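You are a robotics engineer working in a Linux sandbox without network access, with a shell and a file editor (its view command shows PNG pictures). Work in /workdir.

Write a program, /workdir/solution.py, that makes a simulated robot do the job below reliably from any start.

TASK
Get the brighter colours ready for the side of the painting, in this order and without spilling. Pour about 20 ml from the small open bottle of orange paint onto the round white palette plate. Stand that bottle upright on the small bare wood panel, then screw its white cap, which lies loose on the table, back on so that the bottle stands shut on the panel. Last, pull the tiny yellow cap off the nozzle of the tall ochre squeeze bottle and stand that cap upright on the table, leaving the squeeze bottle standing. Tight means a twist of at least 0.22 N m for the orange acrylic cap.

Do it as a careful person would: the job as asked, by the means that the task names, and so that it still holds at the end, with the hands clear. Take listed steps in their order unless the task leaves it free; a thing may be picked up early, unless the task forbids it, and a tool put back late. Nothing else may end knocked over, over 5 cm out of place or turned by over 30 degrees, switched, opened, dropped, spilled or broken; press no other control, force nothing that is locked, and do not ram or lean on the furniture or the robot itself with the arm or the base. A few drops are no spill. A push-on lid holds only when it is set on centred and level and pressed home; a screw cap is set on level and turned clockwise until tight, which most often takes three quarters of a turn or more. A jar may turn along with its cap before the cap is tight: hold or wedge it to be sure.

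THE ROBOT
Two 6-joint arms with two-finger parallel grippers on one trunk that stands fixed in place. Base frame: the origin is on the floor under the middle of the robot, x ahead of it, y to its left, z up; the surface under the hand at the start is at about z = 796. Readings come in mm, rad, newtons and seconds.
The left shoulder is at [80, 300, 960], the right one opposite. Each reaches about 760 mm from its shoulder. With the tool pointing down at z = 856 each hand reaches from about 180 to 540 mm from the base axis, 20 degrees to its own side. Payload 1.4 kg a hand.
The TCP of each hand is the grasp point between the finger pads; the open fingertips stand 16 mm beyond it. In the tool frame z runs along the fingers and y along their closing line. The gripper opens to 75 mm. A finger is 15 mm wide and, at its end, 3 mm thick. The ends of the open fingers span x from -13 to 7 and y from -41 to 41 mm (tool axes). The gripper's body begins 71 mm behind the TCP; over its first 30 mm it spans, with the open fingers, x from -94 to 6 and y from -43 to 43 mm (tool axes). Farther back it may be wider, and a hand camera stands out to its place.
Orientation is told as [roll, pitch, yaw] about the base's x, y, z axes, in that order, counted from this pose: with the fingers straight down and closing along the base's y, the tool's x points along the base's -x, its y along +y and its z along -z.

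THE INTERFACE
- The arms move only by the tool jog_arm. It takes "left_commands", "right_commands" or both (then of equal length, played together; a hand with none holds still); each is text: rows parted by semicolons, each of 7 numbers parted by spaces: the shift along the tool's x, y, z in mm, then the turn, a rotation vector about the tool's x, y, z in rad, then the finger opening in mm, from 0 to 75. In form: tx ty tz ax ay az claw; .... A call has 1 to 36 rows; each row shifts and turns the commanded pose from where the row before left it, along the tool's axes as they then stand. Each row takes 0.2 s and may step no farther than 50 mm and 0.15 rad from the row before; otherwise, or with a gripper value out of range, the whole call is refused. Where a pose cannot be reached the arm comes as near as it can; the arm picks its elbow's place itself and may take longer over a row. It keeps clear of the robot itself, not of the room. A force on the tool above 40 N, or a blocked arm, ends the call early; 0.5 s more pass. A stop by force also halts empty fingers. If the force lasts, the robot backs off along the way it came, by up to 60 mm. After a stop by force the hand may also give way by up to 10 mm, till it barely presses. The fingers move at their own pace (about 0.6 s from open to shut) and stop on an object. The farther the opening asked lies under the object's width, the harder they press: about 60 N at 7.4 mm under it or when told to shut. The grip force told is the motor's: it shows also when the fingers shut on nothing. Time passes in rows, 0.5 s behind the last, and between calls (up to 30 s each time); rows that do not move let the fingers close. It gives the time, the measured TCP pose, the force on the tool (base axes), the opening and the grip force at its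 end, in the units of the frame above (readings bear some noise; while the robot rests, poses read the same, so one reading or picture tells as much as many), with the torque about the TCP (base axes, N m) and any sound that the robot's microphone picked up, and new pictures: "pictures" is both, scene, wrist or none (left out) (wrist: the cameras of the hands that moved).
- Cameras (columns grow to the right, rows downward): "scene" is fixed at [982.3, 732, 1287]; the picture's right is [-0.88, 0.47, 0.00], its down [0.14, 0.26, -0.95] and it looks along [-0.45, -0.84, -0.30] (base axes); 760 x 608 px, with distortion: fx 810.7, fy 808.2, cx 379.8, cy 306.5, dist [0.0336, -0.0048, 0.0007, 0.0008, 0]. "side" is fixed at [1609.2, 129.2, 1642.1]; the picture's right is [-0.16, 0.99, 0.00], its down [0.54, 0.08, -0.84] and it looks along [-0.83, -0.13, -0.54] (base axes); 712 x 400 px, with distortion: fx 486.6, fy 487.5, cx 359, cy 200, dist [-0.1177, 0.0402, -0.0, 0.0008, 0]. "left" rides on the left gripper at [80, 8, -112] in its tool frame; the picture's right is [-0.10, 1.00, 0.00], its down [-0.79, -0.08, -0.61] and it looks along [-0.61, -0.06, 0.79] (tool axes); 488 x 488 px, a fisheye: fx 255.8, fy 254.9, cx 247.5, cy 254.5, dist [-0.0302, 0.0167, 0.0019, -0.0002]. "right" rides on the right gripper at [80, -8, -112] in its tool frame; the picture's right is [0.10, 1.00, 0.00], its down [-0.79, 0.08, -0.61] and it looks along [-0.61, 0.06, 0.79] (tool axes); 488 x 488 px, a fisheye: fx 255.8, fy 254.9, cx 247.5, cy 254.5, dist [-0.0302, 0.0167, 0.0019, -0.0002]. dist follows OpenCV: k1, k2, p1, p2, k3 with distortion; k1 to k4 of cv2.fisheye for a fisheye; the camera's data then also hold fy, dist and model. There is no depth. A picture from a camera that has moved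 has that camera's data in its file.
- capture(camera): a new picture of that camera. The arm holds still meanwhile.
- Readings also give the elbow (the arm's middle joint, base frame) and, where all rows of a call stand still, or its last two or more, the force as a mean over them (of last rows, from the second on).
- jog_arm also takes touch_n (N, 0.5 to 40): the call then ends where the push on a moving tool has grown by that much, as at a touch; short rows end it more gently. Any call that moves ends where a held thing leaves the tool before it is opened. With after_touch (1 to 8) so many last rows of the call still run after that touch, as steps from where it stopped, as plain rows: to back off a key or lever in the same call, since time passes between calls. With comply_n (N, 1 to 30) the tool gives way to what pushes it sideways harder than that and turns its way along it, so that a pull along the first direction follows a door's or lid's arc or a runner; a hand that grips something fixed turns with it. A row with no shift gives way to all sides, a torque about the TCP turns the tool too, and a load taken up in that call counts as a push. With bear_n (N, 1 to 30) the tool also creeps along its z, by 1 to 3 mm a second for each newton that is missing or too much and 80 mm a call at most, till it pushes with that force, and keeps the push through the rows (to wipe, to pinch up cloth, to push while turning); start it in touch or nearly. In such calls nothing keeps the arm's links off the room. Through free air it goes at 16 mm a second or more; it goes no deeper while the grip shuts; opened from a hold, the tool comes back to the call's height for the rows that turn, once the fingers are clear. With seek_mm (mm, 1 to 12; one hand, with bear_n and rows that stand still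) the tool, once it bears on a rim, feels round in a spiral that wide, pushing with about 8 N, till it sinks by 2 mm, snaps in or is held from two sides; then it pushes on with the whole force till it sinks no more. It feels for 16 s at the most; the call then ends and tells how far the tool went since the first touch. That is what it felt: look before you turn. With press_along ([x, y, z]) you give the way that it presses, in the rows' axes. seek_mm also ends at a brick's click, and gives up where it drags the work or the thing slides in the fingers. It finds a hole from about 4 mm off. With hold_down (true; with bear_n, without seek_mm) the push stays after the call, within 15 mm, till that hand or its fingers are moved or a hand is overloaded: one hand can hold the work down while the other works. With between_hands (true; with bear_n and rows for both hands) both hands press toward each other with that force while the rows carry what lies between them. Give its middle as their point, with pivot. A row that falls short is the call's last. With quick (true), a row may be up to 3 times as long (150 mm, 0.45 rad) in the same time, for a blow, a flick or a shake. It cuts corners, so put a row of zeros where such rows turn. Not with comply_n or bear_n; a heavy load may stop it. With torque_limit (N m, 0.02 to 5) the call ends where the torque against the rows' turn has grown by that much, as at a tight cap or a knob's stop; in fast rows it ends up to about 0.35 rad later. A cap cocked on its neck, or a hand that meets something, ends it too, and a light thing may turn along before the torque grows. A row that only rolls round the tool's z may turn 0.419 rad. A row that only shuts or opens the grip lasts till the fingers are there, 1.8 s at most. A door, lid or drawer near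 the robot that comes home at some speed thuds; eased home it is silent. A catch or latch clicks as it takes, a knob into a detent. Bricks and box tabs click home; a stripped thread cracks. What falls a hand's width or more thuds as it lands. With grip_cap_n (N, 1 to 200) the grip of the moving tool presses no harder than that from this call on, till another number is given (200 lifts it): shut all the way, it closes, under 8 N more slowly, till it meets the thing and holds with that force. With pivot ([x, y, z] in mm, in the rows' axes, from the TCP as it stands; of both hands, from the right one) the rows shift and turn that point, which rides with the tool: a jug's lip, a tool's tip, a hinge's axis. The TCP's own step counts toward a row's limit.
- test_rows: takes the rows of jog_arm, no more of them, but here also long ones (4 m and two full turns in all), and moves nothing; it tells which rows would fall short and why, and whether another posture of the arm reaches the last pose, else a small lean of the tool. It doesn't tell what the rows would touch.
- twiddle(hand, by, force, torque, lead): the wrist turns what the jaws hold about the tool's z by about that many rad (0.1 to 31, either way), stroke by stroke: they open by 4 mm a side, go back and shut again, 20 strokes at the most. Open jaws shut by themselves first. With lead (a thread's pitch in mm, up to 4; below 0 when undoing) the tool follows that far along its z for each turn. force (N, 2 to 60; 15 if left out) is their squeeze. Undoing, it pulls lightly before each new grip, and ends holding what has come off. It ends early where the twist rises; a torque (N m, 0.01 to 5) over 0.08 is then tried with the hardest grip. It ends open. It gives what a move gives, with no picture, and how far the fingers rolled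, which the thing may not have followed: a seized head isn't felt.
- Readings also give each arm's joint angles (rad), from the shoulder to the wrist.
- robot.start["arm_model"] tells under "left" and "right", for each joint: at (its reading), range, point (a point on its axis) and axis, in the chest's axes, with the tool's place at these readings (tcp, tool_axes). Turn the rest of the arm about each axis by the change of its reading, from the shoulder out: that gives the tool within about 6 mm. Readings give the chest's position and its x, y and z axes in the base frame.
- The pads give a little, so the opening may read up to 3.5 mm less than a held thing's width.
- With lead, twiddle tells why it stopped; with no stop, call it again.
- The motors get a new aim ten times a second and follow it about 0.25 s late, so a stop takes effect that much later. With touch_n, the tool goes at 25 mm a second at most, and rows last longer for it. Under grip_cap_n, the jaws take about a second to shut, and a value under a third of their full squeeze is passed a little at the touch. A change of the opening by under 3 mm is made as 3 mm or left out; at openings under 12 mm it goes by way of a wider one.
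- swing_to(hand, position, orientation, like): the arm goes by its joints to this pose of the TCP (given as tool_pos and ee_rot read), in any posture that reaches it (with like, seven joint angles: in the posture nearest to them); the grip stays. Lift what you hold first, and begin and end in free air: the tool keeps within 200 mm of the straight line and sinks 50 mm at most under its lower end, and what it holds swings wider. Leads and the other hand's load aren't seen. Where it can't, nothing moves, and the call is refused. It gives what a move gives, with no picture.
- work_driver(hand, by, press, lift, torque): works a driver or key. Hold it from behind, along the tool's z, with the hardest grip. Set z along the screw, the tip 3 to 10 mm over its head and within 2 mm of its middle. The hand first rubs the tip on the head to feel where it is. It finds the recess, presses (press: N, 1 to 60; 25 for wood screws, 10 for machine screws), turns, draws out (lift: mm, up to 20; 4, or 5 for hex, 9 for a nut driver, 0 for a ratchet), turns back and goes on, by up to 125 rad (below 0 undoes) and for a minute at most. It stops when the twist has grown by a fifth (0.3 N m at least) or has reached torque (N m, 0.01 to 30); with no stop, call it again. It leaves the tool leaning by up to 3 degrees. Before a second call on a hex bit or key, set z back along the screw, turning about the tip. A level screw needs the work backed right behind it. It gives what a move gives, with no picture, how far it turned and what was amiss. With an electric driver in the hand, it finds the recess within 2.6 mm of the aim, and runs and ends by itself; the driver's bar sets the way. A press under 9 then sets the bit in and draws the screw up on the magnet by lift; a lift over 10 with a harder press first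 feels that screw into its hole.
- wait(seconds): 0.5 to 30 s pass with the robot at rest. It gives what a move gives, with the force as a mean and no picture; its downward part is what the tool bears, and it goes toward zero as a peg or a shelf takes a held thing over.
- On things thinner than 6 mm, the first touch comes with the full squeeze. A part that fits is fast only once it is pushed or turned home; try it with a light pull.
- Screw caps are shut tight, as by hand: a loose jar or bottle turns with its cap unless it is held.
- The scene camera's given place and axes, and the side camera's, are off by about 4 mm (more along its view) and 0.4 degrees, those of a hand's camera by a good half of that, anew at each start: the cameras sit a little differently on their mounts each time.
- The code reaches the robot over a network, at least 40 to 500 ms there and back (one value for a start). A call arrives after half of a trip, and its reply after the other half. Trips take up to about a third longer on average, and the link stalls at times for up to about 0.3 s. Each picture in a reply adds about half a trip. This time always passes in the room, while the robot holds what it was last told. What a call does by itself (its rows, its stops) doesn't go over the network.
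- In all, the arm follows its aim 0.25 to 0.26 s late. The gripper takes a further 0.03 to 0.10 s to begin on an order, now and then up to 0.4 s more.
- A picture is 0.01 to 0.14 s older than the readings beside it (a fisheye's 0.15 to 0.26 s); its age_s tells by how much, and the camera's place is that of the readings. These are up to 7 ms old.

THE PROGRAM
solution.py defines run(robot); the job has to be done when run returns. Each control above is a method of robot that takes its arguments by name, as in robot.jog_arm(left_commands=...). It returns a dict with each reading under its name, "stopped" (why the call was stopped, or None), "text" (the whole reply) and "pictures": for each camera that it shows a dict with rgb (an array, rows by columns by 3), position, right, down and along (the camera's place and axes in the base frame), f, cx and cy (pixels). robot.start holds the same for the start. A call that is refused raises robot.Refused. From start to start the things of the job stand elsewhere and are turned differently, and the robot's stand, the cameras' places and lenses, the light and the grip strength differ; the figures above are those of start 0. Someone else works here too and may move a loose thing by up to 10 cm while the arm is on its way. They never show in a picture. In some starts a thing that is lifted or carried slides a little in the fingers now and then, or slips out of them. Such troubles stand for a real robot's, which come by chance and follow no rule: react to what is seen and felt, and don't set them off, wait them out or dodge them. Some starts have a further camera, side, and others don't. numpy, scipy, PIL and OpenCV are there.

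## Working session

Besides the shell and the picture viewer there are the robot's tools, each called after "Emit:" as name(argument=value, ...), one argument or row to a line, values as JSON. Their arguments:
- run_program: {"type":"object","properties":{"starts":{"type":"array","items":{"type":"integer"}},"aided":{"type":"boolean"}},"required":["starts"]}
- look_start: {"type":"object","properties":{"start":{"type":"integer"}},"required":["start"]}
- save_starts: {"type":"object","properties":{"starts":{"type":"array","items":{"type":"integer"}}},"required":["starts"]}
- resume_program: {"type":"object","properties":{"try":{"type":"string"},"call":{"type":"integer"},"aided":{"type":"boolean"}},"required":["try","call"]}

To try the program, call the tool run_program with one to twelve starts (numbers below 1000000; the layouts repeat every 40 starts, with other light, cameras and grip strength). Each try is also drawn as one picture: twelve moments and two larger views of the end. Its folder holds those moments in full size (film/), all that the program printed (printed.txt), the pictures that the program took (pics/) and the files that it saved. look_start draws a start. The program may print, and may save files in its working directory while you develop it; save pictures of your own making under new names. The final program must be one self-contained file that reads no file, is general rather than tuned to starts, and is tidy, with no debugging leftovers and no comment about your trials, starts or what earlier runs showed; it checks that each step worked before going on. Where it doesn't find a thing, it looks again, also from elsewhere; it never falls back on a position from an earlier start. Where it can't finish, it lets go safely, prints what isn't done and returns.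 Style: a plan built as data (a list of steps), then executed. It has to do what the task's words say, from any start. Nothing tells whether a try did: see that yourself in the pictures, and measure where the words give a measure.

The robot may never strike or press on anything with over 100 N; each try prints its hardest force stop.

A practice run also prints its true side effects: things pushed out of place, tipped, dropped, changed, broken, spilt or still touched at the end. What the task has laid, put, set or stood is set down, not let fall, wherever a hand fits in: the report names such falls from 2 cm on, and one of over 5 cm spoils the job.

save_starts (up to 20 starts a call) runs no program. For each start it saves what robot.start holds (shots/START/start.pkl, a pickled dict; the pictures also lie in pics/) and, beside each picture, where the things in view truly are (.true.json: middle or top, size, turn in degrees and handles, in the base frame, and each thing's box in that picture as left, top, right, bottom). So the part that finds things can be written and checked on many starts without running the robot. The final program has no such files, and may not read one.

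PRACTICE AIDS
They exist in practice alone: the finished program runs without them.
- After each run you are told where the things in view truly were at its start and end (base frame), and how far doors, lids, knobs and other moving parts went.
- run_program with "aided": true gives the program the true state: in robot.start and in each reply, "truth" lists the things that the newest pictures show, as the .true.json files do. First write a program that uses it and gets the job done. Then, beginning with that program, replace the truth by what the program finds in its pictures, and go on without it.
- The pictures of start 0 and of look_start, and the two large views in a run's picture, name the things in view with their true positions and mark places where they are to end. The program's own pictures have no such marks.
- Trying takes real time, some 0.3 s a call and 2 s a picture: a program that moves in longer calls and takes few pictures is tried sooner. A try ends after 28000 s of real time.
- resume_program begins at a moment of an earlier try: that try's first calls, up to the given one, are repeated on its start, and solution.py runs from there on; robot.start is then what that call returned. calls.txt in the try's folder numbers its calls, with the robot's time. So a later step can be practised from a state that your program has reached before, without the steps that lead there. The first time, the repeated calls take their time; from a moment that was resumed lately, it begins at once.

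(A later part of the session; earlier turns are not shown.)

```bash
cd /workdir && cat src/20_view.py src/30_shapes.py
```

```text
# ---------------------------------------------------------------- pictures

def sample(image, pixels):
    """The image's values at an array of (column, row) places."""
    flat = pixels.reshape(-1, 2).astype(np.float32)
    padded = np.vstack([flat, np.zeros((1024 - len(flat) % 1024, 2), np.float32)])
    values = cv2.remap(image, padded.reshape(-1, 1024, 2), None, cv2.INTER_LINEAR,
                       borderMode=cv2.BORDER_REPLICATE)
    return values.reshape((-1,) + image.shape[2:])[:len(flat)].reshape(
        pixels.shape[:-1] + image.shape[2:])


def white_gain(rgb):
    """Channel gains that make the picture's commonest pale colour neutral."""
    colours = cv2.blur(rgb, (5, 5)).reshape(-1, 3)[::7].astype(float) + 1
    logs = np.log(colours[(colours.min(1) > 60) & (colours.max(1) < 245)])
    logs -= logs.mean(1, keepdims=True)
    cast = np.zeros(3)
    for width in (0.15, 0.08, 0.06):
        near = logs[np.abs(logs - cast).max(1) < width]
        if len(near):
            cast = np.median(near, 0)
    return np.exp(-cast).astype(np.float32)


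class View:
    """One picture, with its lens, its camera's pose and maps of the colours that matter."""

    def __init__(self, name, picture):
        self.name, self.rgb = name, picture["rgb"]
        left, _, right = np.linalg.svd(
            np.column_stack([picture[axis] for axis in ("right", "down", "along")]))
        self.told = self.pose = pose(picture["position"], left @ right)
        self.focal = np.array([picture["f"], picture.get("fy", picture["f"])])
        self.centre = np.array([picture["cx"], picture["cy"]])
        self.dist = np.array(picture.get("dist", np.zeros(5)), float)
        self.fisheye = picture.get("model") == "fisheye"

        self.image = self.rgb.astype(np.float32) * white_gain(self.rgb)
        smooth = cv2.GaussianBlur(self.image, (0, 0), 0.8)
        hue, sat, value = cv2.split(cv2.cvtColor(smooth / 255, cv2.COLOR_RGB2HSV))
        hue, lit = np.where(hue > 300, hue - 360, hue), ramp(value, 0.06, 0.12)
        self.logs = np.log(smooth + 10)
        self.like = {
            "orange": band(hue, -2, 5, 22, 28) * ramp(sat, 0.3, 0.45) * lit,
            "ochre": band(hue, 37, 41, 56, 64) * ramp(sat, 0.2, 0.28) * lit,
            "wood": band(hue, 18, 24, 38, 42) * band(sat, 0.15, 0.23, 0.55, 0.7) * lit,
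            "blue": band(hue, 195, 205, 235, 250) * ramp(sat, 0.3, 0.45),
            "white": ramp(sat, 0.26, 0.18) * ramp(value, 0.2, 0.35),
        }

        self.clear = np.zeros(self.rgb.shape[:2], np.float32)
        self.clear[3:-3, 3:-3] = 1
        if self.fisheye:
            rows, columns = np.indices(self.clear.shape)
            self.clear *= np.hypot(columns - self.centre[0], rows - self.centre[1]) < 1.04 * self.focal[0]
        self.framed = self.clear.copy()

    @property
    def eye(self):
        return self.pose[:3, 3]

    def lens(self, local):
        """Pixels of points given in the camera's axes."""
        k = self.dist
        if self.fisheye:
            off = np.hypot(local[..., 0], local[..., 1]) + 1e-9
            angle = np.minimum(np.arctan2(off, local[..., 2]), 1.5)
            square = angle * angle
            gain = 1 + square * (k[0] + square * (k[1] + square * (k[2] + square * k[3])))
            return local[..., :2] * (angle * gain / off)[..., None] * self.focal + self.centre
        depth = np.maximum(local[..., 2], 1e-3)
        x, y = np.clip(local[..., 0] / depth, -1, 1), np.clip(local[..., 1] / depth, -1, 1)
        square = x * x + y * y
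        gain = 1 + square * (k[0] + square * (k[1] + square * k[4]))
        bent = np.stack([x * gain + 2 * k[2] * x * y + k[3] * (square + 2 * x * x),
                         y * gain + 2 * k[3] * x * y + k[2] * (square + 2 * y * y)], -1)
        return bent * self.focal + self.centre

    def pixel(self, points):
        return self.lens((np.asarray(points, float) - self.eye) @ self.pose[:3, :3])

    def ray(self, pixels):
        """Unit directions of pixels, in the base frame."""
        flat = (pixels - self.centre) / self.focal
        for _ in range(8):
            if self.fisheye:
                angle = np.linalg.norm(flat, axis=-1, keepdims=True)
                local = np.concatenate([flat * np.sinc(angle / np.pi), np.cos(angle)], -1)
            else:
                local = np.concatenate([flat, np.ones_like(flat[..., :1])], -1)
            flat = flat + (pixels - self.lens(local)) / self.focal
        return unit(local) @ self.pose[:3, :3].T

    def hide(self, points, rim=2):
        """Leave out of all later fits what lies in the convex outline of some points."""
        points = points[unit(points - self.eye) @ self.pose[:3, 2] > 0.05]
        if len(points):
            hull = cv2.convexHull(np.round(self.pixel(points)).astype(np.int32))
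            cv2.fillConvexPoly(self.clear, hull, 0)
            cv2.polylines(self.clear, [hull], True, 0, 2 * rim + 1)


Fit = namedtuple("Fit", "pose information share count")


def fit_room(view, span):
    """The turn of the room's straight lines as seen, up to span degrees off the base's axes."""
    grey = cv2.cvtColor(view.rgb, cv2.COLOR_RGB2GRAY).astype(np.float32)
    grey = np.clip(grey * 230 / np.percentile(grey, 98), 0, 255).astype(np.uint8)
    found = cv2.createLineSegmentDetector(cv2.LSD_REFINE_STD, 0.8, 0.6, 1.0).detect(grey)[0]
    if found is None:
        return None
    lines = found.reshape(-1, 2, 2).astype(float)
    length = np.linalg.norm(lines[:, 0] - lines[:, 1], axis=1)
    usable = (length > 9) & (sample(cv2.erode(view.clear, np.ones((7, 7))), lines.mean(1)) > 0.5)
    if usable.sum() < 10:
        return None
    ends, length = view.ray(lines[usable]), length[usable]
    normal, middle = unit(np.cross(ends[:, 0], ends[:, 1])), unit(ends.sum(1))
    leverage = np.maximum(np.sqrt(1 - middle ** 2), 0.2)

    steps = np.arange(-np.ceil(span), span + 0.1)
    turns = np.stack(np.meshgrid(steps, steps, steps), -1).reshape(-1, 3)
    turns = rot(np.radians(turns[np.linalg.norm(turns, axis=1) <= span]))
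    misses = (np.abs(normal @ turns) / leverage).min(-1) / np.hypot(0.012, 0.3 / length)
    axes = turns[(np.exp(-0.5 * misses ** 2) @ np.minimum(length, 60)).argmax()]

    index = np.arange(len(length))
    for noise in [0.006] * 5 + [0.003] * 10:
        sigma = np.hypot(noise, 0.25 / length)
        misses = normal @ axes / leverage
        nearest = np.abs(misses).argmin(1)
        miss = misses[index, nearest]
        slope = np.cross(axes.T[nearest], normal) / leverage[index, nearest, None]
        weight = (1 + (miss / sigma / 2) ** 2) ** -2 / sigma ** 2
        information = slope.T @ (slope * weight[:, None]) + np.eye(3) * 100
        axes = rot(-np.linalg.solve(information, slope.T @ (weight * miss))) @ axes
    full = np.eye(6) * 1e-8
    full[3:, 3:] = information / 4
    agree = np.abs(miss) < 2.5 * sigma
    return Fit(pose(axes=axes), full, agree.mean(), agree.sum())


def edge_strength(view, pixels, normals, reach, colour, plain):
    """How much like the edge of a thing the picture looks along each outward normal."""
    steps = np.arange(-reach - 2, reach + 2.01, 0.5)
    places = pixels[:, None] + steps[:, None] * normals[:, None]
    along = (normals[:, ::-1] * [1, -1])[:, None]
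    values = 16 * np.sqrt(sum(sample(view.image, places + k * along) for k in (-1, 0, 1)) / 3 + 8)
    change = np.zeros(values.shape[:2], np.float32)
    change[:, 1:-1] = ((values[:, 2:] - values[:, :-2]) ** 2).sum(-1)
    strength = (change / (cv2.blur(change, (13, 1)) + 40)) ** 2
    if colour in view.like and colour != "white":
        inside = sample(view.like[colour], places - 2 * normals[:, None])
        outside = sample(view.like[colour], places + 2.5 * normals[:, None])
        strength *= np.where(plain[:, None], 0.3, 0.04 + inside * (1 - 0.8 * outside))
    return steps, strength


def fit_outline(view, shape, guess, slack, reach=5.0):
    """Move a shape from a guessed pose, within slack, till its outline lies on edges."""
    prior = np.diag(np.r_[slack, 0.4] ** -2.0)
    place, swell = guess, 0.0
    for sigma in np.geomspace(reach, 0.7, 5):
        points, outward, plain = shape.outline(place, view.eye)
        seen = sample(view.framed if shape.own else view.clear, view.pixel(points)) > 0.5
        if seen.sum() < 8:
            return None
        points, outward, plain = points[seen], outward[seen], plain[seen]
        pixels = view.pixel(points)
        motion = np.stack([10 * (view.pixel(points + 0.1 * axis) - pixels) for axis in np.eye(3)], -1)
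        tangents = np.einsum("nij,nj->ni", motion, np.cross(outward, unit(points - view.eye)))
        normals = unit(tangents)[:, ::-1] * [1, -1]
        normals *= np.sign(np.einsum("ni,nij,nj->n", normals, motion, outward))[:, None]
        shift = np.einsum("ni,nij->nj", normals, motion)
        slope = np.column_stack([shift, np.cross(points - place[:3, 3], shift), np.ones(len(shift))])
        steps, strength = edge_strength(view, pixels + swell * normals, normals,
                                        int(3 * sigma + 2), shape.colour, plain)
        so_far, change = np.r_[difference(place, guess), swell], np.zeros(7)
        for _ in range(6):
            votes = strength * np.exp(-0.5 * ((steps - (slope @ change)[:, None]) / sigma) ** 2)
            support = votes.sum(1)
            weight = support / (support + 0.5) * 0.5 / sigma ** 4      # coarse passes trust the guess
            information = slope.T @ (slope * weight[:, None]) + prior
            wanted = votes @ steps / (support + 1e-9)
            change = np.linalg.solve(information, slope.T @ (weight * wanted) - prior @ so_far)
        place, swell = nudge(place, change[:6]), swell + change[6]
    good = support > 0.6
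    information = inverse(inverse(information)[:6, :6])
    return Fit(place, information, good.sum() / max(seen.sum(), len(seen) / 2), good.sum())


# ---------------------------------------------------------------- the things' shapes

class Shape:
    """Something with an outline; its origin is its middle."""
    own = False
    turns = (0,)

    def probes(self, eye):
        """Points to sample for a quick match, with the eye in the x z plane: inside and outside."""
        points, outward, plain = self.outline(pose(), eye)
        pick = np.flatnonzero(~plain)
        pick = pick[np.argsort(np.arctan2(points[pick, 1], points[pick, 2] - points[pick, 0]))]
        pick = pick[::max(1, len(pick) // 32)]
        depth = np.clip(self.radius / 6, 1.5, 8) * outward[pick]
        return np.stack([points[pick] - depth, points[pick] + depth])

    def match(self, view, pixels):
        """How well each pair of probes suits the shape, from -1 to 1."""
        inside, outside = sample(view.like[self.colour], pixels)
        if self.colour != "white":
            return inside - outside
        step = np.subtract(*sample(view.logs, pixels))
        cooler = np.clip((step[..., 2] - step[..., 1]) / 0.05, -1, 1)
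        return inside * (ramp(step[..., 1], 0.02, 0.12) + cooler * outside) / 2


class Turned(Shape):
    """A solid of revolution about z, from its profile of (height, radius)."""

    def __init__(self, colour, profile, spacing, plain=()):
        self.colour, self.spacing, self.plain = colour, spacing, plain
        self.profile = np.array(profile, float)
        self.height, self.radius = self.profile.max(0)

    def radius_at(self, height):
        heights = self.profile[:, 0] + np.arange(len(self.profile)) * 1e-4
        return np.interp(height, heights, self.profile[:, 1], left=-1, right=-1)

    def outline(self, place, eye):
        """Points on the outline seen from eye, their outward normals, and which lack the colour."""
        axis = place[:3, 2]
        foot = place[:3, 3] - axis * self.height / 2
        eye_height = (eye - foot) @ axis
        toward = unit(eye - foot - eye_height * axis)
        distance = (eye - foot) @ toward
        rows = []
        for (low, r0), (high, r1) in zip(self.profile[:-1], self.profile[1:]):
            if high - low < 1.5:
                continue
            flare = (r1 - r0) / (high - low)
            spacing = self.spacing / (2 if r0 < 0.7 * self.radius else 1)
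            count = max(1, round(np.hypot(high - low, r1 - r0) / spacing))
            for share in (np.arange(count) + 0.5) / count:
                height, radius = low + share * (high - low), r0 + share * (r1 - r0)
                cosine = (radius + flare * (eye_height - height)) / (distance + 1e-9)
                if abs(cosine) < 1:
                    rows += [(height, radius, side * np.arccos(cosine), flare, 0) for side in (-1, 1)]
        for height, radius in self.profile:
            count = max(12, int(8 * radius / self.spacing))
            rows += [(height, radius, (k + 0.5) * 2 * np.pi / count, 0, 1) for k in range(count)]
        height, radius, angle, flare, ring = np.array(rows).T
        radial = np.cos(angle)[:, None] * toward + np.sin(angle)[:, None] * np.cross(axis, toward)
        points = foot + height[:, None] * axis + radius[:, None] * radial
        across = np.cross(points - eye, np.cross(axis, radial))
        across *= np.sign((across * radial).sum(1))[:, None]
        outward = unit(np.where(ring[:, None] > 0, across, radial - flare[:, None] * axis))

        depths = np.linspace(-1, 1, 81)
        depths *= np.abs(depths) * self.radius * 3
        free = np.ones(len(points), bool)
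        for gap in np.array([1, 4]) * max(0.15, self.radius * 0.006):
            beside = points + gap * outward
            line = (beside - foot)[:, None] + depths[:, None] * unit(beside - eye)[:, None]
            along = line @ axis
            off = np.sqrt(np.maximum((line * line).sum(-1) - along * along, 0))
            free &= ~(off < self.radius_at(along)).any(1)
        free |= self.creases(height, eye_height)
        plain = np.zeros(len(points), bool)
        for low, high in self.plain:
            plain |= (height > low) & (height <= high)
        return points[free], outward[free], plain[free]

    def creases(self, height, eye_height):
        """Which rim points show as edges though they lie within the outline."""
        return False

    def hull(self, place):
        ring = np.array([level(heading) for heading in range(0, 360, 20)])
        return carry(place, np.vstack([radius * ring + (height - self.height / 2) * UP
                                       for height, radius in self.profile]))


class Lid(Turned):
    """A white cap: an even, bright, cool disc over a darker wall, on a pale ground."""

    def creases(self, height, eye_height):
        return (height == self.height) & (eye_height > 2 * self.height)

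    def probes(self, eye):
        ring = np.array([level(heading) for heading in range(15, 360, 30)])
        top = UP * self.height / 2
        wall = np.array([level(heading) for heading in np.linspace(-50, 50, 12)])
        return np.stack([top + 0.75 * self.radius * ring, top + 1.25 * self.radius * ring,
                         self.radius * wall - top / 3, 2.3 * self.radius * ring - top])

    def match(self, view, pixels):
        disc, beside, wall, ground = sample(view.logs, pixels)
        step = disc - beside
        brighter = band(step[..., 1], -0.02, 0.08, 0.8, 1.2)
        cooler = np.clip((disc - ground) @ [0, -20, 20], -1, 1)
        shaded = ramp(np.median(ground[..., 1], 1, keepdims=True) - wall[..., 1], -0.05, 0.1)
        uneven = np.abs(disc[..., 1] - np.median(disc[..., 1], 1, keepdims=True))
        dark = ramp(disc[..., 1] - ground[..., 1], 0.6, 1)
        white = sample(view.like["white"], pixels[0])
        return white * (brighter + cooler + shaded) / 3 - np.minimum(3 * uneven, 1) - dark / 2


def polyline(corners, spacing):
    """Evenly spread points along a chain of corners, and the chain's direction at each."""
    points, tangents = [], []
    for a, b in zip(corners[:-1], corners[1:]):
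        count = max(1, round(np.linalg.norm(b - a) / spacing))
        points += [a + (b - a) * (k + 0.5) / count for k in range(count)]
        tangents += [unit(b - a)] * count
    return np.array(points), np.array(tangents)


class Board(Shape):
    """A flat rectangular board."""
    turns = range(0, 180, 10)

    def __init__(self, colour, width, length, height):
        self.colour, self.height, self.radius = colour, height, min(width, length) / 2
        signs = np.array([(1, 1, 1), (-1, 1, 1), (-1, -1, 1), (1, -1, 1), (1, 1, 1)])
        self.corners = signs * [width / 2, length / 2, height / 2]

    def outline(self, place, eye):
        points, tangents = polyline(carry(place, self.corners), 6)
        outward = np.cross(tangents, place[:3, 2])
        facing = ((eye - points) * outward).sum(1) > 0
        return points - facing[:, None] * self.height * place[:3, 2], outward, np.zeros_like(facing)

    def probes(self, eye):
        return super().probes(UP * 1e3)


class Fingers(Shape):
    """The ends of the two fingers as their own hand's camera sees them; the origin is the TCP."""
    own, colour = True, "black"
    EDGE = np.array([(-28.8, 0, -19), (-5.8, 0, 15.1), (5.2, 0, 16.2),
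                     (5.6, 3.4, 15.6), (6.2, 6.8, -11.6), (6.7, 19, -41.6)], float)

    def __init__(self, opening):
        self.opening = opening

    def outline(self, place, eye):
        points, outward = [], []
        for side in (1, -1):
            corners = carry(place, (self.EDGE + [0, self.opening / 2, 0]) * [1, side, 1])
            along, tangents = polyline(corners, 2)
            points.append(along)
            outward.append(side * unit(np.cross(tangents, along - eye)))
        points = np.vstack(points)
        return points, np.vstack(outward), np.zeros(len(points), bool)

    def hulls(self, place):
        """Convex point sets that cover the fingers and the gripper's body."""
        tip = np.vstack([self.EDGE[:5], (6, 0, -12)])
        root = np.vstack([self.EDGE[[0, 4]], (-25, 0, -12), (6, 0, -12), (6, 0, -60),
                          (6, 27, -58), (6, 27, -68), (-60, 0, -62)])
        sets = [(part + [0, self.opening / 2, 0]) * [1, side, 1]
                for part in (tip, root) for side in (1, -1)]
        sets.append([(7, y, z) for y in (-50, -25, 0, 25, 50) for z in (-65, -96)])
        sets.append([(-20, y, z) for y in (-30, 30) for z in (-90, -130, -180)])
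        return [carry(place, points) for points in sets]


BOTTLE = Turned("orange", [(0, 21), (4, 23.8), (92, 23.8), (96.5, 22.3), (114.5, 13.3), (114.5, 14.7),
                           (116.7, 14.7), (116.7, 11.8), (133, 11.8)],
                4, plain=[(13, 40), (56, 80), (113, 117)])
SQUEEZE_PROFILE = [(0, 29.6), (3.2, 31.5), (144, 31.5), (154.5, 26.3), (158.6, 23.2), (165.5, 13),
                   (165.5, 14.5), (179.2, 14.5), (179.2, 9), (183.9, 8), (188, 4.9), (199.5, 3.3)]
SQUEEZE = Turned("ochre", SQUEEZE_PROFILE + [(199.5, 4.3), (210.3, 4.4)], 6, plain=[(158, 178)])
CAP = Lid("white", [(0, 15), (16, 15)], 2.5)
TIP = Turned("ochre", [(0, 4.3), (10.8, 4.4)], 1)
PLATE = Turned("white", [(0, 122.5), (3, 122.5)], 12)
ROLL = Turned("white", [(0, 40), (279, 40)], 9)
PAIL = Turned("blue", [(0, 72), (112, 88)], 9, plain=[(105, 112)])
PANEL = Board("wood", 127, 152, 9)


def likeness(view, shape, places):
    """For a shape standing at each place (x, y, z, turn): how well it matches the picture."""
    scores = np.zeros(len(places))
    toward = view.eye - places[:, :3]
    distance = np.linalg.norm(toward, axis=1)
    heading = places[:, 3] if len(shape.turns) > 1 else np.arctan2(toward[:, 1], toward[:, 0])
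    groups = np.round(7 * np.arcsin(toward[:, 2] / distance)) + 100 * np.round(2 * np.log(distance))
    for group in np.unique(groups):
        members = np.flatnonzero(groups == group)
        probes = shape.probes(np.array([np.hypot(*toward[members, :2].T).mean(), 0, toward[members, 2].mean()]))
        for index in np.array_split(members, len(members) // 500 + 1):
            pixels = view.pixel(places[index, None, :3] + probes[:, None] @ rot(-heading[index, None] * UP))
            seen = sample(view.clear, pixels[:2]).prod(0)
            counts = np.maximum(seen.sum(1), 0.7 * seen.shape[1] + 1)
            scores[index] = (shape.match(view, pixels) * seen).sum(1) / counts
    return scores


def search(view, shape, floor, centre, radius, tries=4):
    """Fits of a shape that stands at height floor near centre, as (merit, fit), the best first."""
    steps = np.arange(-radius, radius, np.clip(shape.radius / 5, 2, 10))
    x, y, turn = (v.ravel() for v in np.meshgrid(centre[0] + steps, centre[1] + steps, np.radians(shape.turns)))
    places = np.column_stack([x, y, 0 * x + floor + shape.height / 2, turn])
    size = view.focal[0] * shape.radius / np.linalg.norm(places[:, :3] - view.eye, axis=1)
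    usable = (np.abs(view.pixel(places[:, :3]) - view.centre) < view.centre + size[:, None]).all(1)
    usable &= (size > 5) & (size < view.focal[0]) & (np.hypot(x - centre[0], y - centre[1]) < radius)
    places, found = places[usable], []
    scores = likeness(view, shape, places)
    for _ in range(tries):
        if not len(scores) or scores.max() < 0.1:
            break
        best = scores.argmax()
        guess = pose(places[best, :3], rot(places[best, 3] * UP))
        fit = fit_outline(view, shape, guess, spread([25, 25, 8], [1, 1, 10]), 4)
        if fit:
            found.append((scores[best] + fit.share, fit))
        scores[np.linalg.norm(places[:, :3] - places[best, :3], axis=1) < min(2 * shape.radius, 50)] = -1
    return sorted(found, key=lambda entry: -entry[0])
```

```bash
cd /workdir && cat src/40_belief.py
```

```text
# ---------------------------------------------------------------- what is known

# floor: the height that the shape stands at; proof: the evidence needed to count it as found;
# bulk: upright cylinders (radius, top above the table) that the arms keep clear of.
Kind = namedtuple("Kind", "shape floor proof bulk")
THINGS = {
    "bottle": Kind(BOTTLE, PAINTING_Z, 0.6, [(24, 110), (15, 142)]),
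    "squeeze": Kind(SQUEEZE, TABLE_Z, 0.6, [(32, 155), (15, 180), (6, 211)]),
    "plate": Kind(PLATE, TABLE_Z + 26, 0.6, [(122, 33)]),
    "panel": Kind(PANEL, TABLE_Z, 0.65, []),
    "pail": Kind(PAIL, TABLE_Z, 0.7, [(92, 210)]),
    "roll": Kind(ROLL, TABLE_Z, 0.7, [(50, 280)]),
    "cap": Kind(CAP, TABLE_Z, 0.8, [(15, 16)]),
    "tip": Kind(TIP, TABLE_Z, 0.8, [(5, 11)]),
}
OBSTACLES = ("pail", "roll")
WORK_MIDDLE, WORK_RADIUS = (600, -200), 480
GROUND = np.mgrid[-WORK_RADIUS:WORK_RADIUS:4, -WORK_RADIUS:WORK_RADIUS:4].reshape(2, -1).T + WORK_MIDDLE
NEAR_RADIUS = 170       # how far round its last place a thing is sought first
JOINT_OFFSETS = np.radians([0.45, 0.9, 0.5, 1.3, 1.3, 2.9])
FLANGE_OFFSET, WOBBLE = spread(4.5, 1), spread(2, 0.5)


class Belief:
    """A Kalman filter whose state is made of named parts of six numbers each."""

    def __init__(self):
        self.slots, self.state, self.cov = {}, np.zeros(0), np.zeros((0, 0))
        self.base, self.holder, self.joints, self.watchers = {}, {}, {}, {}
        for hand in HANDS:
            self.restart(hand + " joints", JOINT_OFFSETS)
            self.restart(hand + " flange", FLANGE_OFFSET)
            self.restart(hand + " wobble", WOBBLE)
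            self.restart(hand + " camera", spread(2.5, 0.3))
        for camera in ("scene", "side"):
            self.restart(camera + " camera", spread([4, 4, 8], 0.4))

    def restart(self, name, sigma):
        if name not in self.slots:
            self.slots[name] = slice(len(self.state), len(self.state) + 6)
            self.state, self.cov = np.pad(self.state, (0, 6)), np.pad(self.cov, (0, 6))
        slot = self.slots[name]
        self.state[slot] = self.cov[slot] = self.cov[:, slot] = 0
        self.loosen(name, sigma)

    def loosen(self, name, sigma):
        self.cov[self.slots[name], self.slots[name]] += np.diag(np.square(sigma))

    def part(self, name):
        return self.state[self.slots[name]]

    def doubt(self, name):
        """The standard deviation of a thing's position along its least certain direction."""
        slot = self.slots[name]
        return np.sqrt(np.linalg.eigvalsh(self.cov[slot, slot][:3, :3]).max())

    def moved(self, hand, joints):
        """Take in new joint readings: what was learnt of the wobble fades with the way gone."""
        kept = np.exp(-np.linalg.norm(joints - self.joints.get(hand, joints)) / 0.8)
        slot = self.slots[hand + " wobble"]
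        self.state[slot] *= kept
        self.cov[slot] *= kept
        self.cov[:, slot] *= kept
        self.loosen(hand + " wobble", WOBBLE * np.sqrt(1 - kept ** 2))
        self.joints[hand] = joints

    def slant(self, hand):
        """How the hand sits on its arm: a lasting offset, and a wobble that changes with posture."""
        return nudge(pose(), self.part(hand + " flange") + self.part(hand + " wobble"))

    def tool(self, hand):
        """The true pose of a hand's TCP."""
        return forward(hand, self.joints[hand] + self.part(hand + " joints")) @ self.slant(hand)

    def readings_for(self, hand, tools):
        """The joint readings at which the TCP truly has these poses, and their margins."""
        joints, margin = solve(hand, tools @ inverse(self.slant(hand)))
        joints = joints - self.part(hand + " joints")
        return joints, np.minimum(margin + 0.05, np.minimum(joints - JOINT_LOW, JOINT_HIGH - joints).min(-1))

    def camera(self, view):
        mounted = view.told @ nudge(pose(), self.part(view.name + " camera"))
        if view.name not in HANDS:
            return mounted
        return self.tool(view.name) @ inverse(forward(view.name, self.joints[view.name])) @ mounted

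    def put(self, name, place, sigma, holder=None):
        """Start a thing anew at a pose, standing free or riding with a hand."""
        self.base[name] = inverse(self.tool(holder)) @ place if holder else place
        self.holder[name], self.watchers[name] = holder, set()
        self.restart(name, sigma)

    def in_hand(self, name):
        return nudge(self.base[name], self.part(name))

    def place(self, name):
        if name == "room":
            return pose()
        if name in HANDS:
            return self.tool(name)
        holder = self.holder[name]
        return self.tool(holder) @ self.in_hand(name) if holder else self.in_hand(name)

    def at(self, name):
        return self.place(name)[:3, 3]

    def slopes(self, function, names):
        """A function of the state, and its derivatives by the parts with these names."""
        value = function()
        jacobian = np.zeros((len(value), len(self.state)))
        for part, slot in self.slots.items():
            if part.split()[0] in names:
                for k in range(slot.start, slot.stop):
                    self.state[k] += 1e-4
                    jacobian[:, k] = (function() - value) / 1e-4
                    self.state[k] -= 1e-4
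        return value, jacobian

    def seen(self, view, name):
        """The pose that a thing should seem to have, given the pose that the view assumes."""
        return view.pose @ inverse(self.camera(view)) @ self.place(name)

    def expect(self, view, name):
        """That pose, and the standard deviations of its six numbers."""
        guess = self.seen(view, name)
        _, jacobian = self.slopes(lambda: difference(self.seen(view, name), guess),
                                  (view.name, name, self.holder.get(name)))
        return guess, np.sqrt(np.diag(jacobian @ self.cov @ jacobian.T))

    def fuse(self, view, name, fit, floor, gate=25.0):
        """Take in a fit unless it contradicts what is known; floor adds to its covariance."""
        miss, jacobian = self.slopes(lambda: difference(self.seen(view, name), fit.pose),
                                     (view.name, name, self.holder.get(name)))
        weight = inverse(jacobian @ self.cov @ jacobian.T + inverse(fit.information) + floor)
        if miss @ weight @ miss > gate:
            return False
        if view.name not in HANDS:
            if view.name in self.watchers[name]:      # a fixed camera only repeats its errors
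                return True
            self.watchers[name].add(view.name)
        gain = self.cov @ jacobian.T @ weight
        self.state -= gain @ miss
        self.cov -= gain @ jacobian @ self.cov
        self.cov = (self.cov + self.cov.T) / 2
        view.pose = self.camera(view)
        return True


def fit_floor(view, fit, shape):
    """The covariance that an outline fit has on top of its own."""
    sight = fit.pose[:3, 3] - view.eye
    pixel = np.linalg.norm(sight) / view.focal[0]
    floor = np.diag(spread(0.2 + 0.3 * pixel, 1.5) ** 2)
    floor[:3, :3] += np.outer(sight, sight) * (0.004 + 0.35 * pixel / shape.radius) ** 2
    return floor


Sighting = namedtuple("Sighting", "view weight fit cov")


def agreeing(sightings, first):
    """The weightiest sighting of each view that may be of the same thing as the first."""
    chosen = {id(first.view): first}
    for other in sorted(sightings, key=lambda sighting: -sighting.weight):
        gap = other.fit.pose[:3, 3] - first.fit.pose[:3, 3]
        if gap @ np.linalg.solve(other.cov + first.cov, gap) < 9:
            chosen.setdefault(id(other.view), other)
    return list(chosen.values())


def mean_place(sightings, kind):
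    """The pose of a standing thing that suits its sightings best."""
    weights = [inverse(one.cov) * one.weight for one in sightings]
    middle = np.linalg.solve(sum(weights), sum(w @ one.fit.pose[:3, 3] for w, one in zip(weights, sightings)))
    axes = max(sightings, key=lambda one: one.weight).fit.pose[:3, :3]
    return pose([*middle[:2], kind.floor + kind.shape.height / 2], rot(UP * np.arctan2(axes[1, 0], axes[0, 0])))


class Sight:
    """Turns pictures into knowledge."""

    def __init__(self, belief):
        self.belief, self.sure = belief, set()
        self.sightings = {name: [] for name in THINGS}
        self.votes = {name: np.zeros(len(GROUND)) for name in OBSTACLES}

    def forget(self, name):
        self.sure.discard(name)
        self.sightings[name].clear()

    def plain_view(self, name, picture, opening=None):
        """A view with the best known pose, and without the camera's own hand."""
        view = View(name, picture)
        view.pose = self.belief.camera(view)
        if name in HANDS:
            for points in Fingers(opening).hulls(self.belief.tool(name)):
                view.hide(points)
        return view

    def open_view(self, name, picture, opening=None):
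        """A view whose pose, for a hand's camera, is first refined by the fingers and the room."""
        belief, view = self.belief, self.plain_view(name, picture, opening)
        if name not in HANDS:
            return view
        if opening > OPEN - 1:
            guess, sigma = belief.expect(view, name)
            fit = fit_outline(view, Fingers(opening), guess, spread(4, 0.3), 2 + 1.5 * sigma[:3].max())
            if fit and fit.share > 0.8:
                belief.fuse(view, name, fit, np.diag(spread(0.6, 1) ** 2))
        span = min(2 + 3 * np.degrees(belief.expect(view, "room")[1][3:].max()), 11)
        fit = fit_room(view, span)
        if fit and fit.count >= 7.5 * span:     # the wider the search, the more lines must agree
            belief.fuse(view, "room", fit, np.diag(spread(1, 0.35) ** 2), 16)
        return view

    def shaded(self, view, name, rim=2):
        """The view without the parts where other known things stand in front of a thing."""
        belief, view = self.belief, copy(view)
        view.clear, view.pose = view.clear.copy(), belief.camera(view)
        for other in self.sure & {"bottle", "squeeze"} - {name}:
            nearer = (np.linalg.norm(belief.at(other)[:2] - view.eye[:2]) + 15
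                      < np.linalg.norm(belief.at(name)[:2] - view.eye[:2]))
            if nearer or name in ("panel", "plate"):
                view.hide(THINGS[other].shape.hull(belief.place(other)), rim)
        return view

    def track(self, view, name, start=None):
        """Fit a thing where it is thought to be, or from a start nearby; tell whether it is there."""
        shape, view = THINGS[name].shape, self.shaded(view, name)
        guess, sigma = self.belief.expect(view, name)
        pixel = np.linalg.norm(guess[:3, 3] - view.eye) / view.focal[0]
        reach = np.clip(1.5 + sigma[:3].max() / pixel, 2, 8)
        if start is not None:
            guess, reach = pose(start, guess[:3, :3]), 3
        fit = fit_outline(view, shape, guess, 3 * sigma + spread(2, 1), reach)
        return bool(fit and fit.share >= 0.65 and self.belief.fuse(view, name, fit, fit_floor(view, fit, shape)))

    def gather(self, view, name):
        """Search a view for a thing; give the sightings, of all views so far, that agree best."""
        kind, sightings = THINGS[name], self.sightings[name]
        view.pose = self.belief.camera(view)
        sightings[:] = [one for one in sightings if np.linalg.norm(one.view.eye - view.eye) > 30]
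        region = (self.belief.at(name), NEAR_RADIUS) if name in self.sure else (WORK_MIDDLE, WORK_RADIUS)
        for merit, fit in search(view, kind.shape, kind.floor, *region):
            sight = fit.pose[:3, 3] - view.eye
            if merit > 0.9 and abs(fit.pose[2, 3] - kind.floor - kind.shape.height / 2) < 30:
                cov = np.outer(sight, sight) * 0.04 ** 2 + np.eye(3) * (4 + 0.01 * np.linalg.norm(sight)) ** 2
                sightings.append(Sighting(view, merit - 0.9, fit, cov))
        groups = [agreeing(sightings, sighting) for sighting in sightings]
        return max(groups, key=lambda group: sum(one.weight for one in group), default=[])

    def take_bearings(self, view):
        """Put the obstacles where most views' bearings cross: outlines hardly tell how far off they are."""
        view.pose = self.belief.camera(view)
        for name, votes in self.votes.items():
            kind, own = THINGS[name], 0
            middle = kind.floor + kind.shape.height / 2
            for merit, fit in search(view, kind.shape, kind.floor, WORK_MIDDLE, WORK_RADIUS):
                if abs(fit.pose[2, 3] - middle) < 30:
                    along, off = unit((fit.pose[:3, 3] - view.eye)[:2]), GROUND - fit.pose[:2, 3]
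                    misses = (off @ along / 110) ** 2 + (off @ [-along[1], along[0]] / 15) ** 2
                    own = np.maximum(own, max(merit - 0.8, 0) * np.exp(-misses / 2))
            votes += own
            if votes.max() > 0.1:
                self.belief.put(name, pose([*GROUND[votes.argmax()], middle]), spread(20 / max(votes.max(), 1), 1))
            if votes.max() > kind.proof:
                self.sure.add(name)

    def notice(self, view, name):
        """Find a standing thing where it was, else elsewhere; tell whether the view shows it."""
        kind, known = THINGS[name], name in self.sure
        found = known and self.track(view, name)
        if not found:
            group = self.gather(view, name)
            own = [one.fit.pose[:3, 3] for one in group if one.view is view]
            if known and own and self.track(view, name, own[0]):
                found = True
            else:
                found = bool(own) and sum(one.weight for one in group) >= kind.proof
                if found or group and not known:
                    self.belief.put(name, mean_place(group, kind),
                                    spread([20, 20, 2], [2, 2, 5] if name == "plate" else [0.2, 0.2, 5]))
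                if found:
                    self.sure.add(name)
                    self.track(view, name, own[0])
        if found:
            self.sightings[name].clear()
        return found
```

```bash
cd /workdir && cat src/50_arm.py src/60_job.py
```

```text
# ---------------------------------------------------------------- moving an arm

FRICTION = np.radians([0.18, 0.09, 0.07, 0.17, 0.2, 0.25])   # how far a joint trails its command,
FRICTION_GAIN = np.radians([0, 0.95, 1, 1.6, 0, 0]) / 1e3    # and how much more for each mm of lever
FRICTION_ONSET = 0.003                                       # rad of way in which that builds up
STIFFNESS = np.array([80, 80, 50, 10, 10, 10]) * 1e3         # N mm for each rad
BIAS_RANGE = 60.0                                            # mm of way for which a correction holds
LOAD_POINT = pose([30, 0, 8])
ROW_SHIFT, ROW_TURN, CALL_ROWS = 45.0, 0.14, 36


def steps_between(a, b, shift, turn):
    change = difference(b, a)
    return max(1, int(np.ceil(max(np.linalg.norm(change[:3]) / shift, np.linalg.norm(change[3:]) / turn))))


def trace(poses, shift, turn):
    """Poses along the straight ways through the given ones, the first left out."""
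    return np.concatenate([between(a, b, steps_between(a, b, shift, turn))
                           for a, b in zip(poses[:-1], poses[1:])])


class Arm:
    """One soft arm: brings its TCP to true poses by making up for friction, load and offsets."""

    def __init__(self, robot, hand, belief):
        self.robot, self.hand, self.belief = robot, hand, belief
        self.opening, self.load, self.emptied = OPEN, 0.0, False
        self.read(robot.start)
        self.rest_here()

    def read(self, reply):
        self.reply, self.gap = reply, reply[self.hand + "_finger_gap"]
        self.emptied = self.emptied or "left the tool" in (reply.get("stopped") or "")
        self.joints = solve(self.hand, read_pose(reply, self.hand))[0]
        self.belief.moved(self.hand, self.joints)

    def rest_here(self):
        """Take the present pose for the commanded one, as the robot does after a stop."""
        self.command, self.goal, self.aimed = forward(self.hand, self.joints), self.tool, self.joints
        self.drag, self.bias = np.zeros(6), np.zeros(6)

    @property
    def tool(self):
        return self.belief.tool(self.hand)

    def lead(self, joints, load):
        """By how much the joints' commands must lead them, against friction and a load."""
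        heights = (forward(self.hand, joints + 1e-4 * np.eye(7, 6)) @ LOAD_POINT)[:, 2, 3]
        levers = (heights[:6] - heights[6]) / 1e-4
        return (FRICTION + FRICTION_GAIN * np.abs(levers)) * self.drag + load * levers / STIFFNESS

    def send(self, commands, rest=1, **options):
        """Command these poses, then rest for some rows; return why the arm stopped, or None."""
        commands = trace([self.command, *commands], ROW_SHIFT, ROW_TURN)
        commands = list(commands) + [commands[-1]] * rest
        for first in range(0, len(commands), CALL_ROWS):
            rows = []
            for command in commands[first:first + CALL_ROWS]:
                step = difference(inverse(self.command) @ command, pose())
                rows.append(" ".join(f"{value:.5f}" for value in [*step, self.opening]))
                self.command = command
            self.read(self.robot.jog_arm(**{self.hand + "_commands": "; ".join(rows)}, **options))
            if self.reply["stopped"]:
                self.rest_here()
                return self.reply["stopped"]
        if "out of reach" in self.reply["text"]:       # the robot has given up part of the command
            self.command = forward(self.hand, self.joints + self.lead(self.joints, self.load))
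        return None

    def follow(self, tools, load=None, **options):
        """Go through true poses, one a row, while the load in newtons changes to a new one."""
        load, commands = self.load if load is None else load, []
        for tool, weight in zip(tools, np.linspace(self.load, load, len(tools) + 1)[1:]):
            self.bias *= np.exp(-np.linalg.norm(difference(tool, self.goal)[:3]) / BIAS_RANGE)
            joints = self.belief.readings_for(self.hand, nudge(tool, self.bias))[0]
            self.drag = np.clip(self.drag + (joints - self.aimed) / FRICTION_ONSET, -1, 1)
            self.goal, self.aimed = tool, joints
            joints = np.clip(joints + self.lead(joints, weight), JOINT_LOW + 0.04, JOINT_HIGH - 0.02)
            commands.append(forward(self.hand, joints))
        self.load = load
        return self.send(commands if len(commands) > 2 else between(self.command, commands[-1], 3), **options)

    def go(self, *goals, pace=25.0, **options):
        """Go straight to each goal in turn, by pace mm a row."""
        stopped = self.follow(trace([self.goal, *goals], pace, pace / 250), **options)
        if stopped:
            raise Failed(f"the {self.hand} arm was stopped: {stopped}")

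    def off(self, goal):
        """How far the TCP is from a goal, in mm, with each degree of turn counted as one."""
        change = difference(goal, self.tool)
        return max(np.linalg.norm(change[:3]), np.degrees(np.linalg.norm(change[3:])))

    def settle(self, goal, within=1.2, tries=4):
        """Work off the rest of the error, in free air."""
        for _ in range(tries):
            if self.off(goal) > within:
                self.bias += 0.7 * difference(self.goal, self.tool)
                self.go(goal, pace=10)

    def grip(self, opening, force=200):
        """Move the fingers. The arm's lead is eased meanwhile, or their jolt would let it slide on."""
        self.opening = opening
        self.send(between(forward(self.hand, self.joints), self.command, 3)[:1], rest=4, grip_cap_n=force)
        self.emptied = False


# ---------------------------------------------------------------- keeping clear

CLEARANCE = 30.0


class Space:
    """Measures the room round an arm and finds ways through it."""

    def __init__(self, belief, arms):
        self.belief, self.arms = belief, arms
        self.random = np.random.default_rng(0)

    def spheres(self, hand, tools, joints, opening):
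        """Spheres round an arm, its hand and what that carries."""
        belief, own = self.belief, [hand_spheres(opening)]
        for name in belief.base:
            if belief.holder[name] == hand:
                shape = THINGS[name].shape
                reach = max(shape.height / 2 - 0.8 * shape.radius, 0)
                centres = carry(belief.in_hand(name), np.linspace(-reach, reach, 5)[:, None] * UP)
                own.append(np.column_stack([centres, np.full(5, shape.radius)]))
        own = np.vstack(own)
        centres = tools[..., None, :3, 3] + own[:, :3] @ np.swapaxes(tools[..., :3, :3], -1, -2)
        own = np.concatenate([centres, 0 * centres[..., :1] + own[:, 3:]], -1)
        return np.concatenate([arm_spheres(hand, joints), own], -2)

    def room(self, hand, tools, opening=None, ignore=()):
        """At each tool pose: the least clearance, and the rad left to the nearest joint limit."""
        belief = self.belief
        joints, margin = belief.readings_for(hand, tools)
        spheres = self.spheres(hand, tools, joints + belief.part(hand + " joints"),
                               opening or self.arms[hand].gap)
        centres, radii = spheres[..., :3], spheres[..., 3]
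        gaps = np.full(radii.shape, 200.0) if "table" in ignore else centres[..., 2] - PANEL_Z
        for name in belief.base:
            if name not in ignore and not belief.holder[name]:
                away = np.linalg.norm(centres[..., :2] - belief.at(name)[:2], axis=-1)
                for radius, top in THINGS[name].bulk:
                    out = away - radius - min(belief.doubt(name), 20)
                    up = centres[..., 2] - TABLE_Z - top
                    gaps = np.minimum(gaps, np.where((out > 0) & (up > 0), np.hypot(out, up), np.maximum(out, up)))
        for other, arm in self.arms.items():
            if other != hand and other not in ignore:
                for *centre, radius in self.spheres(other, arm.tool, solve(other, arm.tool)[0], arm.gap):
                    gaps = np.minimum(gaps, np.linalg.norm(centres - centre, axis=-1) - radius)
        gaps[..., 3:] = np.minimum(gaps[..., 3:], np.maximum(centres[..., 3:, 0] - 130, centres[..., 3:, 2] - 1050))
        return (gaps - radii).min(-1), margin

    def waypoints(self, hand, ends, count):
        """Random free poses near the way between two. They differ from that way in heading, not in lean."""
        random, way = self.random, np.concatenate([ends.repeat(3, 0), between(*ends, 10)])
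        points = way[random.integers(0, len(way), 8 * count)]
        points[:, :3, 3] += random.normal([-20, 0, 60], [80, 70, 60], (8 * count, 3)) * random.uniform(
            0.3, 1.3, (8 * count, 1))
        points[:, :3, :3] = rot(random.normal(0, 0.3, (8 * count, 1)) * UP) @ points[:, :3, :3]
        room, margin = self.room(hand, points)
        return points[(room > CLEARANCE) & (margin > 0.1)][:count]

    def route(self, hand, goal):
        """Poses to go through to a goal: the cheapest path in a net of random waypoints."""
        ends = np.array([self.arms[hand].tool, goal])
        room, margin = self.room(hand, ends)
        at_ends, least_margin = np.minimum(room, CLEARANCE) - 3, min(margin.min() - 0.02, 0.06)

        def lack(ways):
            """For each straight way, by how much its clearance falls short of what it has to have."""
            tools = np.array([between(a, b, 16) for a, b in ways])
            gone = np.linalg.norm(tools[:, :, None, :3, 3] - ends[:, :3, 3], axis=-1)
            needed = np.minimum((at_ends + 0.2 * np.maximum(gone - 15, 0)).min(-1), CLEARANCE)
            room, margin = self.room(hand, tools)
            return np.maximum(needed - room, 400 * (least_margin - margin)).max(1).clip(0)

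        for count, tolerance in ((0, 0), (60, 3), (200, 10), (400, 20)):
            points = np.concatenate([ends, self.waypoints(hand, ends, count)]) if count else ends
            lengths = np.linalg.norm(points[:, None, :3, 3] - points[:, :3, 3], axis=-1)
            linked = lengths <= np.sort(lengths)[:, min(count, 12), None]
            linked[:2] = True
            pairs = np.argwhere(np.triu(linked | linked.T, 1))
            lacks, costs = np.zeros_like(lengths), np.zeros_like(lengths)
            lacks[tuple(pairs.T)] = lack(points[pairs])
            costs[tuple(pairs.T)] = (60 + lengths + 20 * lacks + 2 * lacks ** 2)[tuple(pairs.T)]
            onward, path = dijkstra(costs, directed=False, indices=1, return_predecessors=True)[1], [0]
            while path[-1] != 1:
                path.append(onward[path[-1]])
            if (lacks + lacks.T)[path[:-1], path[1:]].max() <= tolerance:
                return points[path[1:]]
        raise Failed(f"no clear way for the {hand} arm")


# ---------------------------------------------------------------- the robot at work

# Poses from which the right hand's camera overlooks the table: position, heading, dip.
LOOKOUTS = [((400, -270, 1080), 0, 60), ((420, -130, 1060), -25, 50), ((440, -340, 1060), 15, 72),
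            ((470, -170, 1080), -50, 55), ((380, -100, 1080), 20, 60), ((520, -180, 1100), -20, 45),
            ((350, -200, 1100), -30, 70)]


class Job:
    """The robot, what it knows, and the moves and looks that all steps share."""

    def __init__(self, robot):
        self.robot, self.belief = robot, Belief()
        self.sight = Sight(self.belief)
        self.arms = {hand: Arm(robot, hand, self.belief) for hand in HANDS}
        self.left, self.right = self.arms["left"], self.arms["right"]
        self.space = Space(self.belief, self.arms)
        self.fixed = [name for name in ("scene", "side") if name in robot.start["pictures"]]
        self.left_home = shifted(self.left.tool, 80 * UP)
        self.poured, self.free_spot = 0.0, None

    def look(self, camera):
        picture = self.robot.capture(camera=camera)["pictures"][camera]
        return self.sight.open_view(camera, picture, self.arms[camera].gap if camera in HANDS else None)

    def carried(self):
        return [name for name, holder in self.belief.holder.items() if holder]

    def standing(self, *names):
        return [name for name in names if not self.belief.holder.get(name)]

    def travel(self, arm, goal, pace=25.0):
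        """Go to a goal round all things, after a look whether the bottles stand where they did."""
        view = self.look("scene")
        for name in self.standing("bottle", "squeeze"):
            self.sight.notice(view, name)
        arm.go(*self.space.route(arm.hand, goal), pace=pace)

    def lookouts(self):
        """Go to each free lookout in turn and give the view from there."""
        for position, heading, dip in LOOKOUTS:
            tool = pose(position, aim(heading, dip))
            room, margin = self.space.room("right", tool)
            if room > 35 and margin > 0.1:
                self.travel(self.right, tool)
                yield self.look("right")

    def make_way(self):
        next(self.lookouts(), None)

    def is_there(self, name, position, view):
        """Whether a view, or else a fixed camera, shows a thing at about this position."""
        seen = self.sight.notice(view, name) or any(self.sight.notice(self.look(camera), name)
                                                    for camera in self.fixed)
        return seen and np.linalg.norm(self.belief.at(name) - position) < 15

    def find(self, name, hand="right"):
        """Make sure where a thing is: near its last place from here, else anywhere from the lookouts."""
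        for camera in dict.fromkeys([hand, "right", *self.fixed]):
            if name in self.sight.sure and self.sight.notice(self.look(camera), name):
                return
        self.sight.forget(name)
        if not any(self.sight.notice(view, name) for view in self.lookouts()):
            raise Failed(f"the {name} was not found")

    def merits(self, arm, ways, enough=40, **rules):
        """For ways (lists of tool poses): their room up to enough, much less if tight, more for a bent elbow."""
        joints, margin = self.belief.readings_for(arm.hand, ways)
        margin, elbow = margin.min(1), joints[..., 2].min(1)
        room, reached = margin * 400 - 100, margin > 0
        if reached.any():
            room[reached] = np.minimum(self.space.room(arm.hand, ways[reached], **rules)[0].min(1),
                                       400 * (margin[reached] - 0.03))
        ease = 10 * np.minimum(margin, 0.4) + 30 * np.minimum(elbow, 1.1)
        return np.minimum(room, enough) + 0.05 * np.minimum(room, 100) + 3 * np.minimum(room - 8, 0) + ease

    def best(self, arm, ways, costs, purpose, enough=40, **rules):
        """The index of the way with most merit after its cost."""
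        index = np.argmax(self.merits(arm, np.array(ways), enough, **rules) - costs)
        room, margin = self.space.room(arm.hand, np.array(ways[index]), **rules)
        if room.min() < -20 or margin.min() < 0:
            raise Failed(f"there is no room to {purpose}")
        return index

    def approach(self, arm, name, way, within):
        """Go along the three poses that way() gives for a thing, with a look at each.

        If the thing is gone from its place, back out and return False.
        """
        passed = []
        for stage, (tolerance, leeway) in enumerate(((12, 40), (5, 20), (within, 10))):
            if stage:
                arm.go(way()[stage], pace=12)
            for _ in range(4):
                before = self.belief.at(name)
                there = self.sight.notice(self.look(arm.hand), name)
                if not there or np.linalg.norm(self.belief.at(name) - before) > leeway:
                    if passed:
                        arm.go(*passed[::-1], pace=12)
                    return False
                if arm.off(way()[stage]) < tolerance:
                    break
                arm.settle(way()[stage], 0.8 * tolerance)
            passed.append(arm.tool)
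        return True

    def holds(self, name):
        return not self.right.emptied and abs(self.right.gap + 1 - 2 * THINGS[name].shape.radius) < 3.5

    def check_hold(self, name):
        """See how a carried thing now sits in the right hand; give the view."""
        if not self.holds(name):
            raise Failed(f"the {name} slipped out of the fingers")
        view = self.look("right")
        for sigma in (spread(0.5, 0.5), spread([4, 0.5, 4], [1, 5, 1]), spread([8, 0.5, 8], [2, 12, 2])):
            self.belief.loosen(name, sigma)
            if self.sight.track(view, name):
                break
        return view

    def release(self, arm, name, floor, opening):
        """Open the fingers round a thing that stands at height floor."""
        arm.grip(opening, 20)
        middle = self.belief.at(name) * [1, 1, 0] + (floor + THINGS[name].shape.height / 2) * UP
        self.belief.put(name, pose(middle), spread([4, 4, 1.5], 0.3))


def survey(job):
    """Find all things, and calibrate the right arm on the way."""
    sight, names = job.sight, ("bottle", "squeeze", "plate", "panel", "cap")

    def study(view):
        for name in names:
            if view.name == "right" or name != "cap":
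                sight.notice(view, name)
        sight.take_bearings(view)

    views = {camera: sight.open_view(camera, job.robot.start["pictures"][camera], OPEN)
             for camera in [*job.fixed, *HANDS]}
    for camera in [*job.fixed, "right"]:
        study(views[camera])
    job.right.go(shifted(job.right.tool, 90 * UP - 20 * level(0)))
    for count, view in enumerate(job.lookouts(), 1):
        study(view)
        if count == 3:
            sight.take_bearings(job.look("scene"))      # the arm may have hidden things at first
        if count >= 3 and sight.sure >= {*names, *OBSTACLES}:
            break
    missing = set(names) - sight.sure
    if missing:
        raise Failed("not found: " + ", ".join(sorted(missing)))
```

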